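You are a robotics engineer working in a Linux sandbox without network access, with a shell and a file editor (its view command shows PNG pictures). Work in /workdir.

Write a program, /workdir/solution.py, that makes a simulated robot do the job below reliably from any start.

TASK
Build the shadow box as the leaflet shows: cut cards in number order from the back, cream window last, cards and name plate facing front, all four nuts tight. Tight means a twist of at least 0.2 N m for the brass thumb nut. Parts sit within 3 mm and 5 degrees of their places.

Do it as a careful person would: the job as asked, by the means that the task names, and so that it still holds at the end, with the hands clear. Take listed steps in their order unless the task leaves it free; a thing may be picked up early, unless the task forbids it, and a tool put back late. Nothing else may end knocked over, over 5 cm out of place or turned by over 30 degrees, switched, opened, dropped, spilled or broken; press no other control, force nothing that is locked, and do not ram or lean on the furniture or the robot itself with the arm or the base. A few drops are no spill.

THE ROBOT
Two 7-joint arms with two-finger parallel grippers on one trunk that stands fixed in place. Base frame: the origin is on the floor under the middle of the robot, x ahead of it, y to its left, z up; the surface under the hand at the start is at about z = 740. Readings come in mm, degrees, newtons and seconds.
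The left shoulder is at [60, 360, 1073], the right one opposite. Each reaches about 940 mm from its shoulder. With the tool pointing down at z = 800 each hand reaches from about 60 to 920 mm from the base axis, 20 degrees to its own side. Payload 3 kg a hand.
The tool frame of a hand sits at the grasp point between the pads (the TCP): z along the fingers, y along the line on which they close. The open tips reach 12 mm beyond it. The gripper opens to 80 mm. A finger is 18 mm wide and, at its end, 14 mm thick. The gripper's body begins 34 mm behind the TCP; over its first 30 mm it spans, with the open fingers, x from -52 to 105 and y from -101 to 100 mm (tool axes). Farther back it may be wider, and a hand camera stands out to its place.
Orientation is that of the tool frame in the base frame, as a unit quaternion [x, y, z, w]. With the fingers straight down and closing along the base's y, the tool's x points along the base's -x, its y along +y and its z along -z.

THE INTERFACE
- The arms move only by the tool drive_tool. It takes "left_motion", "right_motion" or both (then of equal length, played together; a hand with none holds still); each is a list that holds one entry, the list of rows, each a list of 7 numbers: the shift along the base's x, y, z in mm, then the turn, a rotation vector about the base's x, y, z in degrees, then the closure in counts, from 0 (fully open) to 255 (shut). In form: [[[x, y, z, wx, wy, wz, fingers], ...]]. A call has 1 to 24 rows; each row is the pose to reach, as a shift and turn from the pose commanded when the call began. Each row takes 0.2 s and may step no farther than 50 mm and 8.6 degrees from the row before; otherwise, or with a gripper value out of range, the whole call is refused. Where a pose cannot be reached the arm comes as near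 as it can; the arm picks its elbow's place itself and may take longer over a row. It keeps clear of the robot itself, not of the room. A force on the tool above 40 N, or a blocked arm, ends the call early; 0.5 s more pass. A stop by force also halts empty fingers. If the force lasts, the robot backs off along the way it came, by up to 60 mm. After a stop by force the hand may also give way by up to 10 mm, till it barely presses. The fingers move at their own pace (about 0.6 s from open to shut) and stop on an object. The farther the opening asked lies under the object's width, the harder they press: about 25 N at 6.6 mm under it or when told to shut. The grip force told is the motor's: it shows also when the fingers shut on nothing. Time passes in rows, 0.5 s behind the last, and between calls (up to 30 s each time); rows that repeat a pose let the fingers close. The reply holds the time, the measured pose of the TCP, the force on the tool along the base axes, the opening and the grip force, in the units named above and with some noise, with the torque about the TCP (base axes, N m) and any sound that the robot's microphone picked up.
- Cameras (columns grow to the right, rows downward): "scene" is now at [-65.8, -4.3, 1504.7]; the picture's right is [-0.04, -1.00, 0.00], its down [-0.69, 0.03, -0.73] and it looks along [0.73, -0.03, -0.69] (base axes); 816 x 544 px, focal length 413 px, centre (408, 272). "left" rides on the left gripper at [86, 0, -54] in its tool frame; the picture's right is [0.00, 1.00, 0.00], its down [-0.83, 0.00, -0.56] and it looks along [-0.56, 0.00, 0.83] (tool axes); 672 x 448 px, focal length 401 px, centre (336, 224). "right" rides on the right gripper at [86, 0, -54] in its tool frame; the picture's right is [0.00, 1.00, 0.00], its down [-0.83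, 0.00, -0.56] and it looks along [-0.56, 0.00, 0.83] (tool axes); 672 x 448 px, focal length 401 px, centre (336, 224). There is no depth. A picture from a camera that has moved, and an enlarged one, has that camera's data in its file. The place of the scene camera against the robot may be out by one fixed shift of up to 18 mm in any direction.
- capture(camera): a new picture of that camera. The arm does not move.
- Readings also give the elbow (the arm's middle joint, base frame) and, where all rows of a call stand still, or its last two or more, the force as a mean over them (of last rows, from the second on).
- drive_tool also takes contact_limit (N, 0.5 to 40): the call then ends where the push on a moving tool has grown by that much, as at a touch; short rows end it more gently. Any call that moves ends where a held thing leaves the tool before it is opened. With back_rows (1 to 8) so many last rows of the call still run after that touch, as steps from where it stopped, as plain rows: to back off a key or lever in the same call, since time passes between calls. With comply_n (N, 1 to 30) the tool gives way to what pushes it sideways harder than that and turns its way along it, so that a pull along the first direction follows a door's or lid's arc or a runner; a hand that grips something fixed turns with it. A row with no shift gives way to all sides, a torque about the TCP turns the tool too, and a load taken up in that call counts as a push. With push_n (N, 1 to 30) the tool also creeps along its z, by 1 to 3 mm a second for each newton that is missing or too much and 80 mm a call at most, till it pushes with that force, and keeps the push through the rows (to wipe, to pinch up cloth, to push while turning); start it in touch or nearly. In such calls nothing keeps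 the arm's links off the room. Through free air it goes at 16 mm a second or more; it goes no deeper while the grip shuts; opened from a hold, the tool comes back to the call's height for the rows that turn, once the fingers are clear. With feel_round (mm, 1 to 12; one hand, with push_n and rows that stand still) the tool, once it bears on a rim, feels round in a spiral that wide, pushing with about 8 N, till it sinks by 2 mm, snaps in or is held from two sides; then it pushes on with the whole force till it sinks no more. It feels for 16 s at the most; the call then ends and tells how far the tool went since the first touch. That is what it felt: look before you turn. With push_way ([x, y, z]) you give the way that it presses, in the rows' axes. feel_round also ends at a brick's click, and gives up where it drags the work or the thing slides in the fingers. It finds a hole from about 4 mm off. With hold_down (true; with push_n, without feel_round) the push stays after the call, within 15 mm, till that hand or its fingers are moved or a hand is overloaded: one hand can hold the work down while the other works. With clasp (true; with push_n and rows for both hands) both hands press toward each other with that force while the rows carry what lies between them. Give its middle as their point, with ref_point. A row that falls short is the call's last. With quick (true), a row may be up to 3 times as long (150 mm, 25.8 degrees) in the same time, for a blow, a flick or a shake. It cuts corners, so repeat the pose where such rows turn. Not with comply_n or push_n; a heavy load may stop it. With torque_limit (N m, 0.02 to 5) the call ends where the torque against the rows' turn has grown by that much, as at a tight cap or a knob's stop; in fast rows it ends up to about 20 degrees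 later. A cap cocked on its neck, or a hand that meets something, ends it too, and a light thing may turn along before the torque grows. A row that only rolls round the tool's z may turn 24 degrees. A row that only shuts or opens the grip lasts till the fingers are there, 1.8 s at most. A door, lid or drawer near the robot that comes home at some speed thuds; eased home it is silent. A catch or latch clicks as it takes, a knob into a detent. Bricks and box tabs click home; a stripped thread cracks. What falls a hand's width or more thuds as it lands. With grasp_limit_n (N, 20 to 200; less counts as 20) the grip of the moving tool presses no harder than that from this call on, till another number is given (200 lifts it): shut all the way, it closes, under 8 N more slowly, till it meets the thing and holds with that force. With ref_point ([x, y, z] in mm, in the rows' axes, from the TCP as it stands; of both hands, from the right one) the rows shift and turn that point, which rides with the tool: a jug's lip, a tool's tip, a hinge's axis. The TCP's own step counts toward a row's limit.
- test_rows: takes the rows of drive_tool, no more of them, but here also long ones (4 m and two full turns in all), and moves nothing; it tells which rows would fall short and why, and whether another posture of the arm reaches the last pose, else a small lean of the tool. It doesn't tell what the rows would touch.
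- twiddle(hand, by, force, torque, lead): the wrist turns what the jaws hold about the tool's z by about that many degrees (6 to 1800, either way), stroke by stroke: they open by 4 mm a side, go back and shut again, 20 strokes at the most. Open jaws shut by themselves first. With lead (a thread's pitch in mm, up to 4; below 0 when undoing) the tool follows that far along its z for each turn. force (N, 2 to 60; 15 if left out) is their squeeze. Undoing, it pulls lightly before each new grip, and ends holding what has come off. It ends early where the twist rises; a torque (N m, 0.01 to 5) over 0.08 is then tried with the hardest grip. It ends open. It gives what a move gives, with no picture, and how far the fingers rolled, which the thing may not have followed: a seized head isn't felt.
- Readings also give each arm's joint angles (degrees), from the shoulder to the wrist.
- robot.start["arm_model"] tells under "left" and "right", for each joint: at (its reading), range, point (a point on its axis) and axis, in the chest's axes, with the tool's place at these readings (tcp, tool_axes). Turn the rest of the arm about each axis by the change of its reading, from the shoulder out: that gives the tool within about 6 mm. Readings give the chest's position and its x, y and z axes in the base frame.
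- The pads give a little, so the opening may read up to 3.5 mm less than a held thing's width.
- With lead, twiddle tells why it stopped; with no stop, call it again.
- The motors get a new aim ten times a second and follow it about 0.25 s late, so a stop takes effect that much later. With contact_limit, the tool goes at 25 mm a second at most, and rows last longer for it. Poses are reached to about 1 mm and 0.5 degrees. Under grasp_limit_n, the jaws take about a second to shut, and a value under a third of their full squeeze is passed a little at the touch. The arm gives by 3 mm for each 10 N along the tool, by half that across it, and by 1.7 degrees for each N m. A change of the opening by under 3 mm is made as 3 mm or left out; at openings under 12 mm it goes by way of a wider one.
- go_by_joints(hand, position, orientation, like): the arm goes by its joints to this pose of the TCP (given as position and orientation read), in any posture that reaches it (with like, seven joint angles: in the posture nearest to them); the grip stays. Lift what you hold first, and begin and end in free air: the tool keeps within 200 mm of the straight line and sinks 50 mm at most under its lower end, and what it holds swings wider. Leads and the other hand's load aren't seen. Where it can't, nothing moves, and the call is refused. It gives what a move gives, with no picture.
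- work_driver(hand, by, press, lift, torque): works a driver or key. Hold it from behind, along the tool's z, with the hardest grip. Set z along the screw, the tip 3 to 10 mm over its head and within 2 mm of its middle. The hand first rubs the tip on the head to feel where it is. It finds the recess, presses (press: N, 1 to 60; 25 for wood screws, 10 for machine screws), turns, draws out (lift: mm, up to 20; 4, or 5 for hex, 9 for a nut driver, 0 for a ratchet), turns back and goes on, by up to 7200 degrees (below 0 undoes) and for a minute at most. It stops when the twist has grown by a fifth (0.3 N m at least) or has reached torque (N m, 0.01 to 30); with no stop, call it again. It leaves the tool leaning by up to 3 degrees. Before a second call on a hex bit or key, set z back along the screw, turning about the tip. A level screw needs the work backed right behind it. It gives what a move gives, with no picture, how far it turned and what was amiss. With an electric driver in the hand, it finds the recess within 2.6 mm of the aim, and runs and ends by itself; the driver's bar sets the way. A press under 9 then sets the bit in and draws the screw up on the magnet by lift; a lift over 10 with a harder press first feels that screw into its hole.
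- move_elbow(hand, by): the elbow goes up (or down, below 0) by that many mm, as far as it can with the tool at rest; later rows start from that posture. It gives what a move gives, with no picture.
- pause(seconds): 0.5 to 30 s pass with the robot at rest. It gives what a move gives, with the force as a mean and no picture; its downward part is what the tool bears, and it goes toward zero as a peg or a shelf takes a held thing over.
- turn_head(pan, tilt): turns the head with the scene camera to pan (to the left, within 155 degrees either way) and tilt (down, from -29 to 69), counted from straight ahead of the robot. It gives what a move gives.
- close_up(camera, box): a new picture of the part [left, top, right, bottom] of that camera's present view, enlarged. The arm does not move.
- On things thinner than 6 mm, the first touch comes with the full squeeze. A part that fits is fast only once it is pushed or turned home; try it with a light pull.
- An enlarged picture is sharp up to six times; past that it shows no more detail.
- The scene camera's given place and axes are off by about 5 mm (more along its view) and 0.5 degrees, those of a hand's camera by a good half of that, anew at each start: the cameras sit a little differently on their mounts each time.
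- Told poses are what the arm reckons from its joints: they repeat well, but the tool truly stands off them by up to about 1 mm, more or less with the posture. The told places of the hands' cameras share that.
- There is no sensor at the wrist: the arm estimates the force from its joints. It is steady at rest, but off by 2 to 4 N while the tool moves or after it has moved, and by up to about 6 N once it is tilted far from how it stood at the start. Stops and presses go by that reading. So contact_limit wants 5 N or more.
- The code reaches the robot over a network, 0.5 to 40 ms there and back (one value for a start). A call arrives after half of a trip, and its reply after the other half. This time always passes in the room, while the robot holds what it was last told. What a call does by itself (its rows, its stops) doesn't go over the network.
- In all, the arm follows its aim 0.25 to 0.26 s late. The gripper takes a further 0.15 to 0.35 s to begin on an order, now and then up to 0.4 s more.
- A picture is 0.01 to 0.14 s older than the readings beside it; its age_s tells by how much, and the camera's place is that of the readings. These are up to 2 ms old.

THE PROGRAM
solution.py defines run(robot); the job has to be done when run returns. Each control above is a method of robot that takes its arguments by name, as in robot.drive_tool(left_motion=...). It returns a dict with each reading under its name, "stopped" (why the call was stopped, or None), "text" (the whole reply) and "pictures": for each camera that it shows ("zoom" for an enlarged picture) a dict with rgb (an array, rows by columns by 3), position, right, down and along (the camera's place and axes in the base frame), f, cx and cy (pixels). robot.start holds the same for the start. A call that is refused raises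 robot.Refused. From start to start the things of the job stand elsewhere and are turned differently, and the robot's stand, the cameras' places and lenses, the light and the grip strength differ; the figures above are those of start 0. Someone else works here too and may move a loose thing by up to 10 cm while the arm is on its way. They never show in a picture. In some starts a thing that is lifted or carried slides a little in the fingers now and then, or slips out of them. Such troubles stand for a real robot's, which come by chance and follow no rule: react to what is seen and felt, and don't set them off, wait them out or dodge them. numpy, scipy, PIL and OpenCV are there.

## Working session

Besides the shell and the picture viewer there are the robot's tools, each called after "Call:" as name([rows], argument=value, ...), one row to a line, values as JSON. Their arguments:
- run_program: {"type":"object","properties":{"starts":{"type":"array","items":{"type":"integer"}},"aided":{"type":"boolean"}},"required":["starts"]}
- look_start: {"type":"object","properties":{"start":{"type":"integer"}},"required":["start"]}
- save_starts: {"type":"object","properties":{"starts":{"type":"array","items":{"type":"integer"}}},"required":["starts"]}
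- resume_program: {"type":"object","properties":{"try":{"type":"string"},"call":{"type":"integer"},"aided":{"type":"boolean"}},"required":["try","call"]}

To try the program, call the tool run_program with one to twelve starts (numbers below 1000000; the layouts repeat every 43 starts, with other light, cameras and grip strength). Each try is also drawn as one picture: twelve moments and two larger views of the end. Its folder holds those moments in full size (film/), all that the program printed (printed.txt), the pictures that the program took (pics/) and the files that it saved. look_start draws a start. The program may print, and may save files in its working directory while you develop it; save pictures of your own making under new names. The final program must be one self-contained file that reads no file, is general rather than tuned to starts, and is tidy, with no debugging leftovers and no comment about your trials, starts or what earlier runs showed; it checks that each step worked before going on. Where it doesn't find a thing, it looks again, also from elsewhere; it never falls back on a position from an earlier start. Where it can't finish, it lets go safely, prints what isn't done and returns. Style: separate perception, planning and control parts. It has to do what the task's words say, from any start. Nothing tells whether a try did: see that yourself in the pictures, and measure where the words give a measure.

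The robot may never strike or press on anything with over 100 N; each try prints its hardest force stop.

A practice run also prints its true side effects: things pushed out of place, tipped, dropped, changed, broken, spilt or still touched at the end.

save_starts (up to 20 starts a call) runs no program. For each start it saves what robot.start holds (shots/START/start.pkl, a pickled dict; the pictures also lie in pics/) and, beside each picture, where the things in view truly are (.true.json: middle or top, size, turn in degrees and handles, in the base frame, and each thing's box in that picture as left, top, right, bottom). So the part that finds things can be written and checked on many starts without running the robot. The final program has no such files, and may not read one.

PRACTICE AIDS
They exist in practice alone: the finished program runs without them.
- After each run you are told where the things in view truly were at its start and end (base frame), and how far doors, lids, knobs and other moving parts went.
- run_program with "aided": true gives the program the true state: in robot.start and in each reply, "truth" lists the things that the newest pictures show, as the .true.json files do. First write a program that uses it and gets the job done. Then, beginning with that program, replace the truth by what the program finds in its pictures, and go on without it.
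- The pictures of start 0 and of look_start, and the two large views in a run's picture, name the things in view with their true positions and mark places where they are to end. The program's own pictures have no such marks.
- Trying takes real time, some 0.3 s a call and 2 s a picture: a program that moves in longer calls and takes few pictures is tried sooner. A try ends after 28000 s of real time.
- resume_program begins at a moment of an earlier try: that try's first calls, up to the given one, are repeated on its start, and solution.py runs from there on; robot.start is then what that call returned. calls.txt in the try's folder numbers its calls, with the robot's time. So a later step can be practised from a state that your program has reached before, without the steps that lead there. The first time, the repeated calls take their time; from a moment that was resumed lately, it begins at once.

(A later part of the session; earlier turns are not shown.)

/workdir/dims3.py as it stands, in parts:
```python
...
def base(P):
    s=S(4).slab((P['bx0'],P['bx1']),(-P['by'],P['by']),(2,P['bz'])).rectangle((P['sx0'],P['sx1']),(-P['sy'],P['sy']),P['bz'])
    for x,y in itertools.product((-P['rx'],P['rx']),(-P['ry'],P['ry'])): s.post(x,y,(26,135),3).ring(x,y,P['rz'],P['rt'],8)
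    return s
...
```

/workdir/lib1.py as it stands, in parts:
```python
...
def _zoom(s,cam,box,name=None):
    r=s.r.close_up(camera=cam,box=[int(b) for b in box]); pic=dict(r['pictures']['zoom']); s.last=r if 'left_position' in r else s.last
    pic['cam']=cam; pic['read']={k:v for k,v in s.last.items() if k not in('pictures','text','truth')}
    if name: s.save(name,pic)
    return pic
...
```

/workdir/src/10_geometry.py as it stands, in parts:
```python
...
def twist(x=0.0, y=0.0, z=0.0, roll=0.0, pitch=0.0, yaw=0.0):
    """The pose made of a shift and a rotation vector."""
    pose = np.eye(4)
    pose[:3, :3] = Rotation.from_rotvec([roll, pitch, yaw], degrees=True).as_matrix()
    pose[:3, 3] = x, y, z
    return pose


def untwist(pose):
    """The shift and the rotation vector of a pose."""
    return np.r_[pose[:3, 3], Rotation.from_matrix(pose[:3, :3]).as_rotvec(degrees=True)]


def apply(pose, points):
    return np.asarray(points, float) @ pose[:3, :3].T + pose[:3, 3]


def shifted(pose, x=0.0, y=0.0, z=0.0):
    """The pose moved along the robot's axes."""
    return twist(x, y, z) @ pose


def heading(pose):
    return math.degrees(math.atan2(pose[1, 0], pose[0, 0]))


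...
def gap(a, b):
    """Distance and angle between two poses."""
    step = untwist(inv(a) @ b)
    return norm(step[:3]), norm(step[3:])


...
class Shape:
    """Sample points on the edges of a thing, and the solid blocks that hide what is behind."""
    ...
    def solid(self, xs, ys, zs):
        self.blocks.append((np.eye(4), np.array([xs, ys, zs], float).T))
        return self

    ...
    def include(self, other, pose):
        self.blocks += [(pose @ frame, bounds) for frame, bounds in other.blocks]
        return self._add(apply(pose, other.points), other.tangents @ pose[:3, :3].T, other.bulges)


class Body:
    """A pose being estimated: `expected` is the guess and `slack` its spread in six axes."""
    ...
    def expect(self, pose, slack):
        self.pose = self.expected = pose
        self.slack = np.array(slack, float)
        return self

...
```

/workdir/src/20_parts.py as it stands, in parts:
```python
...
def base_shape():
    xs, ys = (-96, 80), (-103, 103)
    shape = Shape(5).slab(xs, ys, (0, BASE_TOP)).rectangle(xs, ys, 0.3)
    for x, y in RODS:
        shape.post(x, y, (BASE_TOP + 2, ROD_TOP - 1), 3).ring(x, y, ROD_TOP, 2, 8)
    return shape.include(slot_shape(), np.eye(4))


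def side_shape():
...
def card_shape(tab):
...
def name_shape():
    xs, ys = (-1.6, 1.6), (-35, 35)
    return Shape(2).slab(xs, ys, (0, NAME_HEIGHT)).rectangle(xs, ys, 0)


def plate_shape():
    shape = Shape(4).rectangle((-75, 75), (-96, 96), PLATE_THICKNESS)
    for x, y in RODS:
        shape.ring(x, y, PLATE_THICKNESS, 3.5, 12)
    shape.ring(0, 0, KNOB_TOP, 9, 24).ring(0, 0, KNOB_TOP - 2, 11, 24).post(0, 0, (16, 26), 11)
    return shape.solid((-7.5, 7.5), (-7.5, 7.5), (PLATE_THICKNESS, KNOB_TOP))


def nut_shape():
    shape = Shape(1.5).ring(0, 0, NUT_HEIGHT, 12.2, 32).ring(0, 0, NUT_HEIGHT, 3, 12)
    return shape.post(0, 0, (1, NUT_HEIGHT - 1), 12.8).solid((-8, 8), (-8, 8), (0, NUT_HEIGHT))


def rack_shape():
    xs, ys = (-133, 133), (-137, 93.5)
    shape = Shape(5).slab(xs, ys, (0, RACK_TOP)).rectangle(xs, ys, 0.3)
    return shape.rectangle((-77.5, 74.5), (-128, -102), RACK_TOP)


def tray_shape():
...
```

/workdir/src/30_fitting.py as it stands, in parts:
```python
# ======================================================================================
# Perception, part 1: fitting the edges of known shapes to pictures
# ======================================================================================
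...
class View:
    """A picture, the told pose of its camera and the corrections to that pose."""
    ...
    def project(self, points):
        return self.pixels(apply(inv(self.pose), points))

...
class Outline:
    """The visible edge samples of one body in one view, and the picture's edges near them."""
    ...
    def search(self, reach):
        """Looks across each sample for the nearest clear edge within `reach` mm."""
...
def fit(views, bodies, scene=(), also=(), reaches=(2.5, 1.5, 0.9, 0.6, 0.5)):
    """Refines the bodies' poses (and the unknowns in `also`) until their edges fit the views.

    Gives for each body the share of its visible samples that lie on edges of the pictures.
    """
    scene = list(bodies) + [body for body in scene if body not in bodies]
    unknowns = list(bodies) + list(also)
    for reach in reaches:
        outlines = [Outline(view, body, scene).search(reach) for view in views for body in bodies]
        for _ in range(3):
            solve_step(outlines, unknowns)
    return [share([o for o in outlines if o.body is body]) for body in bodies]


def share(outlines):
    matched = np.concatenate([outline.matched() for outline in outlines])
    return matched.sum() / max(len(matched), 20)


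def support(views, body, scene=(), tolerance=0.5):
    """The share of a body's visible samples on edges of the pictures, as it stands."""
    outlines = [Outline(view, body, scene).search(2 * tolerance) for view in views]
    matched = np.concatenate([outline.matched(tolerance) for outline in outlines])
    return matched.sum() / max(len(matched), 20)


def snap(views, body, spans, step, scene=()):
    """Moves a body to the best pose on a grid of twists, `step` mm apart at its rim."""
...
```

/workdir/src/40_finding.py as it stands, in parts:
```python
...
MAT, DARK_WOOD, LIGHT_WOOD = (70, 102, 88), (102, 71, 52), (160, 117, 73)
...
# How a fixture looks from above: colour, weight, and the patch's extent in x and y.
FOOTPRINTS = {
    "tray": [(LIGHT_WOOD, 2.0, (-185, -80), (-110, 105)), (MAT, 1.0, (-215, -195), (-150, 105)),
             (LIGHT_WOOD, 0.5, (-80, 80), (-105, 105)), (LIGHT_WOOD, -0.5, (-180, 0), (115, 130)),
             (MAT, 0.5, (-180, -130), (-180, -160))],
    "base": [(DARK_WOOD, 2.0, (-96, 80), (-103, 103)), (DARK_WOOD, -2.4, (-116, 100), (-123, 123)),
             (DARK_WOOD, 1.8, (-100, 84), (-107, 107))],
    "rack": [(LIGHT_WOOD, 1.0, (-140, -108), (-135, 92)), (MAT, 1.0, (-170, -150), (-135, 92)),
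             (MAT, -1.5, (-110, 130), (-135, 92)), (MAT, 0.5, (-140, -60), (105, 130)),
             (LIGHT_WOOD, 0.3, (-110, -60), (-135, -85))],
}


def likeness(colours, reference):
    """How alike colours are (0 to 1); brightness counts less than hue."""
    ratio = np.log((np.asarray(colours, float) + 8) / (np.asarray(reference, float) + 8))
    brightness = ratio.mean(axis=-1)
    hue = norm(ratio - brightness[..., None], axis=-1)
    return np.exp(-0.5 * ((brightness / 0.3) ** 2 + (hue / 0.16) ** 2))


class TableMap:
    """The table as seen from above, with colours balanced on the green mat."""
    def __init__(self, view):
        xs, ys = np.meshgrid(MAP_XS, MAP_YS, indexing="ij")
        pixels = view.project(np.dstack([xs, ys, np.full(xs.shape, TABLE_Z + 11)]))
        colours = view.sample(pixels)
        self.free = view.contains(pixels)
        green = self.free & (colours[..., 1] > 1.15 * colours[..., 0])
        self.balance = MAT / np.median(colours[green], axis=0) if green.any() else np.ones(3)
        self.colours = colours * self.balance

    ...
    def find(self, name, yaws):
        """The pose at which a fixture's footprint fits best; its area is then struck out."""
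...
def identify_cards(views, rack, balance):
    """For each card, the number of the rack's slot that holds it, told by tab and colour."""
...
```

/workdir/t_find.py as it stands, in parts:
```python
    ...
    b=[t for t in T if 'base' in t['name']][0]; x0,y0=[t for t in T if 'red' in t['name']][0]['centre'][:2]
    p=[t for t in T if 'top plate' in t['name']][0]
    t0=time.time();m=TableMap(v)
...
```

```bash
cd /workdir; python3 - <<'EOF'
import re
s=open('src/40_finding.py').read()
s=s.replace('TABLE_Z + 11','TABLE_Z + 20')
old=s[s.index('FOOTPRINTS = {'):s.index('def likeness')]
new='''FOOTPRINTS = {
    "tray": [(LIGHT_WOOD, 2.0, (-192, -80), (-110, 105)), (MAT, 1.0, (-222, -202), (-150, 105)),
             (LIGHT_WOOD, 0.5, (-80, 80), (-105, 105)), (LIGHT_WOOD, -0.5, (-180, 0), (115, 130)),
             (MAT, 0.5, (-190, -140), (-175, -155))],
    "base": [(DARK_WOOD, 2.0, (-96, 80), (-103, 103)), (DARK_WOOD, -2.4, (-116, 100), (-123, 123)),
             (DARK_WOOD, 1.8, (-100, 84), (-107, 107))],
    "rack": [(LIGHT_WOOD, 1.0, (-150, -118), (-135, 92)), (MAT, 1.0, (-178, -158), (-135, 92)),
             (MAT, -1.5, (-118, 130), (-135, 92)), (MAT, 0.5, (-150, -70), (100, 125)),
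             (MAT, 0.3, (-150, -110), (-160, -142)), (LIGHT_WOOD, 0.3, (-118, -70), (-135, -85))],
}


'''
open('src/40_finding.py','w').write(s.replace(old,new))
EOF
cat > src/50_bench.py <<'EOF'
# ======================================================================================
# Perception, part 3: the cameras, and what is known about the bench
# ======================================================================================

# How far a thing may be from where it is expected: x, y, z, roll, pitch, yaw.
ON_TABLE = (3.0, 3.0, 0.1, 0.02, 0.02, 2.0)
SEATED = (0.6, 0.6, 0.4, 0.25, 0.25, 0.4)
LEANING = (0.4, 0.8, 0.4, 0.2, 1.5, 0.3)
ON_PEG = (1.2, 1.2, 0.5, 0.2, 0.2, 0.01)

SEEN = 0.5


class Thing(Body):
    """A body whose pose is its `seat` in a holder: the table, a fixture or a hand."""

    def __init__(self, name, shape, holder, seat, play):
        super().__init__(shape, holder.pose @ seat, play)
        self.name = name
        self.holder, self.seat, self.play = holder, seat, play

    def put(self, holder, seat, play):
        self.holder, self.seat, self.play = holder, seat, play
        self.predict()

    def predict(self):
        self.expect(self.holder.pose @ self.seat, self.play)

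    def keep(self):
        self.seat = inv(self.holder.pose) @ self.pose


class Cameras:
    """Takes pictures, and holds each camera's correction to its told pose."""

    def __init__(self, arms):
        self.arms = arms
        self.mounts = {hand.name: Body(None, np.eye(4), (4, 4, 4, 0.4, 0.4, 0.4))
                       for hand in arms.hands}
        self.mounts["scene"] = Body(None, np.eye(4), (15, 15, 15, 0.6, 0.6, 0.6))
        self.wide = None

    def _view(self, picture, camera):
        return View(picture, self.mounts[camera], (0.4, 0.4, 0.4, 0.04, 0.04, 0.04),
                    [block for hand in self.arms.hands for block in hand.blocks()])

    def overview(self, pan, tilt):
        self.arms.call("turn_head", pan=pan, tilt=tilt)
        self.arms.call("pause", seconds=0.5)
        self.wide = self.capture("scene")
        return self.wide

    def capture(self, camera):
        return self._view(self.arms.call("capture", camera=camera)["pictures"][camera], camera)

    def zoom(self, points, margin=4.0):
        """The head camera's picture of just these points."""
        size = np.array(self.wide.image.shape[1::-1], float)
        pixels = self.wide.project(points)
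        low, high = pixels.min(axis=0) - margin, pixels.max(axis=0) + margin
        extent = size * np.clip(((high - low) / size).max(), 1 / 6, 1)
        corner = np.clip((low + high - extent) / 2, 0, size - extent)
        box = [int(round(value)) for value in (*corner, *(corner + extent))]
        reply = self.arms.call("close_up", camera="scene", box=box)
        return self._view(reply["pictures"]["zoom"], "scene")


class Bench:
    """The three fixtures and the parts, each with its holder."""

    def __init__(self):
        self.base = Thing("base", base_shape(), TABLE, np.eye(4), ON_TABLE)
        self.rack = Thing("rack", rack_shape(), TABLE, np.eye(4), ON_TABLE)
        self.tray = Thing("tray", tray_shape(), TABLE, np.eye(4), ON_TABLE)
        self.fixtures = [self.base, self.rack, self.tray]
        self.sides = [Thing("left side", side_shape(), self.rack, RACK_SIDE, SEATED),
                      Thing("right side", side_shape(), self.tray, TRAY_SIDE, SEATED)]
        self.cards = [Thing(name, card_shape(tab), self.rack, slot @ twist(pitch=1), LEANING)
                      for (name, tab, _), slot in zip(CARDS, RACK_SLOTS)]
        self.name_plate = Thing("name plate", name_shape(), self.tray, TRAY_NAME, LEANING)
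        self.top_plate = Thing("top plate", plate_shape(), self.tray, TRAY_PLATE, SEATED)
        self.nuts = [Thing(f"nut {i + 1}", nut_shape(), self.tray, seat, ON_PEG)
                     for i, seat in enumerate(TRAY_NUTS)]
        self.parts = self.sides + self.cards + [self.name_plate, self.top_plate] + self.nuts
        self.things = self.fixtures + self.parts

    def predict(self):
        for thing in self.things:
            thing.predict()

    def place(self, fixture, pose):
        fixture.seat = inv(TABLE.pose) @ pose
        self.predict()

    def load(self, fixture):
        return [part for part in self.parts if part.holder is fixture]

    def assembly(self, fixture):
        """A fixture with its load as one body, and all the other things."""
        shape = Shape().include(fixture.shape, np.eye(4))
        load = self.load(fixture)
        for part in load:
            shape.include(part.shape, part.seat)
        others = [thing for thing in self.things if thing is not fixture and thing not in load]
        return Body(shape, fixture.pose, ON_TABLE), others

    def outline(self, *things):
        return np.vstack([apply(thing.pose, thing.shape.points) for thing in things])

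    def track(self, fixture, views, reach=0.0, turn=0.0):
        """Looks for a fixture within `reach` mm and `turn` degrees; gives how well it fits."""
        self.predict()
        body, others = self.assembly(fixture)
        for step in (6.0, 2.0):
            if reach > 2 * step:
                snap(views, body, (reach, reach, 0, 0, 0, turn), step, others)
                reach, turn = 1.5 * step, 0.5 * step
        body.expect(body.pose, ON_TABLE)
        share, = fit(views, [body], others, [view.sway for view in views], (3, 2, 1.2, 0.7, 0.5))
        if share >= SEEN:
            self.place(fixture, body.pose)
        return share

    def measure(self, things, views):
        """Refines the things' poses together; gives how well each one fits."""
        self.predict()
        shares = fit(views, things, self.things, [view.sway for view in views])
        for thing, share in zip(things, shares):
            if share >= SEEN:
                thing.keep()
        self.predict()
        return shares

    def discover(self, cameras, wide):
        """Finds the fixtures and sorts out the cards, in the head camera's own frame."""
        table = TableMap(wide)
        self.place(self.tray, table.find("tray", range(-40, 41, 4)))
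        self.place(self.base, table.find("base", range(-90, 90, 4)))
        self.place(self.rack, table.find("rack", range(-40, 41, 4)))
        views = [cameras.zoom(self.outline(fixture, *self.load(fixture)), 10)
                 for fixture in self.fixtures]
        rough = (4, 4, 15, 0.5, 0.5, 2)
        for fixture, view in zip(self.fixtures, views):
            starts = [fixture.pose]
            if fixture is self.base:
                starts.append(fixture.pose @ twist(-16, yaw=180))
            found = []
            for start in starts:
                self.place(fixture, start)
                body, others = self.assembly(fixture)
                snap([view], body, (21, 21, 18, 0, 0, 6), 3.0, others)
                share, = fit([view], [body.expect(body.pose, rough)], others, (), (4, 2.5, 1.5, 0.8))
                found.append((share, body.pose))
            self.place(fixture, max(found, key=lambda entry: entry[0])[1])
        slots = identify_cards(views[1:], self.rack, table.balance)
        for card, slot in zip(self.cards, slots):
            card.put(self.rack, RACK_SLOTS[slot] @ twist(pitch=1), LEANING)
        return views

    def calibrate(self, head_views, hand_views):
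        """Fits the cameras' mounts and the fixtures together; gives the worst view's fit."""
        head = head_views[0]
        height = np.mean([fixture.pose[2, 3] for fixture in self.fixtures]) - TABLE_Z
        level = twist(z=-height)
        layout = Shape()
        for thing in self.things:
            layout.include(thing.shape, inv(self.base.pose) @ thing.pose)
        body = Body(layout, level @ self.base.pose)
        snap(hand_views[::2], body, (36, 36, 0, 0, 0, 0), 3.0)
        shift = body.pose @ inv(self.base.pose)
        head.mount.pose = inv(head.told) @ shift @ head.pose
        for fixture in self.fixtures:
            pose = shift @ fixture.pose
            self.place(fixture, twist(*pose[:2, 3], TABLE_Z, yaw=heading(pose)))
        views = head_views + hand_views
        mounts = list({id(view.mount): view.mount for view in views}.values())
        bodies = [self.assembly(fixture)[0] for fixture in self.fixtures]
        fit(views, bodies, (), mounts + [view.sway for view in hand_views],
            (6, 5, 4, 3, 2, 1.5, 1, 0.7, 0.5))
        for fixture, body in zip(self.fixtures, bodies):
            self.place(fixture, body.pose)
        return min(share([Outline(view, body, bodies).search(1.0) for body in bodies])
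                   for view in views)


EOF
sed -i 's/share, = fit(views, \[body\], others, \[view.sway/fits, = fit(views, [body], others, [view.sway/; s/if share >= SEEN:\n            self.place/X/' src/50_bench.py
python3 - <<'EOF'
s=open('/workdir/src/50_bench.py').read()
s=s.replace('''        fits, = fit(views, [body], others, [view.sway for view in views], (3, 2, 1.2, 0.7, 0.5))
        if share >= SEEN:
            self.place(fixture, body.pose)
        return share''','''        share, = fit(views, [body], others, [view.sway for view in views], (3, 2, 1.2, 0.7, 0.5))
        if share >= SEEN:
            self.place(fixture, body.pose)
        return share''').replace('return min(share([Outline','return min(matched_share([Outline')
open('/workdir/src/50_bench.py','w').write(s)
s=open('/workdir/src/30_fitting.py').read()
s=s.replace('return [share([o for o in outlines if o.body is body])','return [matched_share([o for o in outlines if o.body is body])').replace('def share(outlines):\n    matched = np.concatenate([outline.matched() for outline in outlines])','def matched_share(outlines, tolerance=0.5):\n    matched = np.concatenate([outline.matched(tolerance) for outline in outlines])')
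s=s.replace('''    outlines = [Outline(view, body, scene).search(2 * tolerance) for view in views]
    matched = np.concatenate([outline.matched(tolerance) for outline in outlines])
    return matched.sum() / max(len(matched), 20)''','''    outlines = [Outline(view, body, scene).search(2 * tolerance) for view in views]
    return matched_share(outlines, tolerance)''')
open('/workdir/src/30_fitting.py','w').write(s)
EOF
cat > src/70_control.py <<'EOF'
# ======================================================================================
# Control: moving the arms and the fingers
# ======================================================================================

ROW_LIMIT = 24
FAST, SLOW = 42.0, 15.0
ROW_TURN = 7.0
FULL_OPENING = 80.0


class Setback(Exception):
    """Something went wrong that a new attempt may mend."""


class Hand(Body):
    """An arm's newest readings, and the pose (`aim`) and closure it was last told."""

    def __init__(self, name, start):
        super().__init__(Shape(), np.eye(4))
        self.name = name
        self.outward = 1.0 if name == "left" else -1.0
        self.shoulder = start["chest position"] + np.dot(start["arm_model"][name]["point"][0],
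                                                         start["chest axes"])
        self.closure = 0
        self.read(start)
        self.aim = self.pose

    def read(self, reply):
        if f"{self.name}_position" not in reply:
            return
        self.pose = twist(*reply[f"{self.name}_position"])
        self.pose[:3, :3] = Rotation.from_quat(reply[f"{self.name}_orientation"]).as_matrix()
        self.opening = reply[f"{self.name}_gripper_width"]
        self.force = np.array(reply[f"{self.name}_ft_force"])
        self.elbow = np.array(reply[f"{self.name}_elbow"])

    def blocks(self):
        """Boxes round the fingers, palm, camera, wrist and forearm."""
        half = self.opening / 2
        shape = Shape().solid((-28, 28), (-104, 104), (-105, -34))
        shape.solid((-50, 50), (-50, 50), (-280, -100)).solid((25, 110), (-20, 20), (-100, -30))
        shape.solid((-10, 10), (half, half + 18), (-40, 12))
        shape.solid((-10, 10), (-half - 18, -half), (-40, 12))
        way = apply(self.pose, (0, 0, -207)) - self.elbow
        forearm = twist(*self.elbow)
        forearm[:3, :3] = Rotation.align_vectors([way], [(1, 0, 0)])[0].as_matrix()
        shape.include(Shape().solid((0, norm(way)), (-75, 75), (-75, 75)), inv(self.pose) @ forearm)
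        return [(self.pose @ frame, bounds) for frame, bounds in shape.blocks]


def between(a, b, step=FAST, count=None):
    """Poses on the straight way from `a` to `b`, a row apart."""
    distance, angle = gap(a, b)
    count = count or max(1, math.ceil(distance / step), math.ceil(angle / ROW_TURN))
    shift, turn = np.split(untwist(inv(a) @ b), 2)
    return [a @ twist(*shift * (i + 1) / count, *turn * (i + 1) / count) for i in range(count)]


class Arms:
    def __init__(self, robot):
        self.robot = robot
        self.hands = self.left, self.right = [Hand(name, robot.start) for name in ("left", "right")]

    def call(self, control, **arguments):
        try:
            reply = getattr(self.robot, control)(**arguments)
        except self.robot.Refused as refusal:
            raise Setback(f"{control} was refused: {refusal}") from refusal
        for hand in self.hands:
            hand.read(reply)
        return reply

    def follow(self, paths, **options):
        """Drives hands along equally long lists of poses; gives why it stopped, or None."""
        for first in range(0, max(map(len, paths.values())), ROW_LIMIT):
            motions = {}
            for hand, path in paths.items():
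                rows = [[*map(float, pose[:3, 3] - hand.aim[:3, 3]),
                         *map(float, untwist(pose @ inv(hand.aim))[3:]), hand.closure]
                        for pose in path[first:first + ROW_LIMIT]]
                motions[f"{hand.name}_motion"] = [rows]
            stopped = self.call("drive_tool", **motions, **options)["stopped"]
            for hand, path in paths.items():
                hand.aim = path[:first + ROW_LIMIT][-1]
                distance, angle = gap(hand.aim, hand.pose)
                if distance > 5 or angle > 2.5:
                    stopped = stopped or f"the {hand.name} hand fell short"
            if stopped:
                for hand in paths:
                    hand.aim = hand.pose
                return stopped
        return None

    def move(self, hand, *poses, step=FAST):
        """A move through free air, by way of the given poses."""
        path, start = [], hand.aim
        for pose in poses:
            if max(gap(start, pose)) > 0.01:
                path += between(start, pose, step) + [pose]
            start = pose
        stopped = self.follow({hand: path or [start]})
        if stopped:
            raise Setback(stopped)
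        hand.aim = between(hand.aim, hand.pose, count=2)[0]

    def move_both(self, poses, step=FAST, **options):
        count = max(len(between(hand.aim, pose, step)) for hand, pose in poses.items())
        stopped = self.follow({hand: between(hand.aim, pose, count=count) + [pose]
                               for hand, pose in poses.items()}, **options)
        if stopped:
            raise Setback(stopped)

    def travel(self, hand, height, *poses):
        """Up to `height`, across to above the first pose, and on through the poses."""
        self.move(hand, raised(hand.aim, height), raised(poses[0], height), *poses)

    def feel(self, hand, pose, force):
        """A slow move that ends at a touch; tells whether there was one."""
        stopped = self.follow({hand: between(hand.aim, pose, 5.0)}, contact_limit=force)
        return stopped is not None

    def set_opening(self, hand, opening):
        """The fingers go to this opening during the next move."""
        hand.closure = int(round(255 * (1 - opening / FULL_OPENING)))

    def grip(self, openings):
        """Opens or shuts the fingers, and waits until they are at rest."""
        for hand, opening in openings.items():
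            self.set_opening(hand, opening)
        before = None
        for _ in range(4):
            self.follow({hand: [hand.aim] for hand in openings})
            now = np.array([hand.opening for hand in openings])
            if before is not None and np.abs(now - before).max() < 0.5:
                return
            before = now


EOF
grep -n "def shifted" -A4 src/10_geometry.py
python3 - <<'EOF'
s=open('/workdir/src/10_geometry.py').read()
s=s.replace('''def heading(pose):''','''def raised(pose, height):
    """The pose lifted to at least that height."""
    return shifted(pose, z=max(0.0, height - pose[2, 3]))


def heading(pose):''')
open('/workdir/src/10_geometry.py','w').write(s)
EOF
```

```text
23:def shifted(pose, x=0.0, y=0.0, z=0.0):
24-    """The pose moved along the robot's axes."""
25-    return twist(x, y, z) @ pose
26-
27-
```

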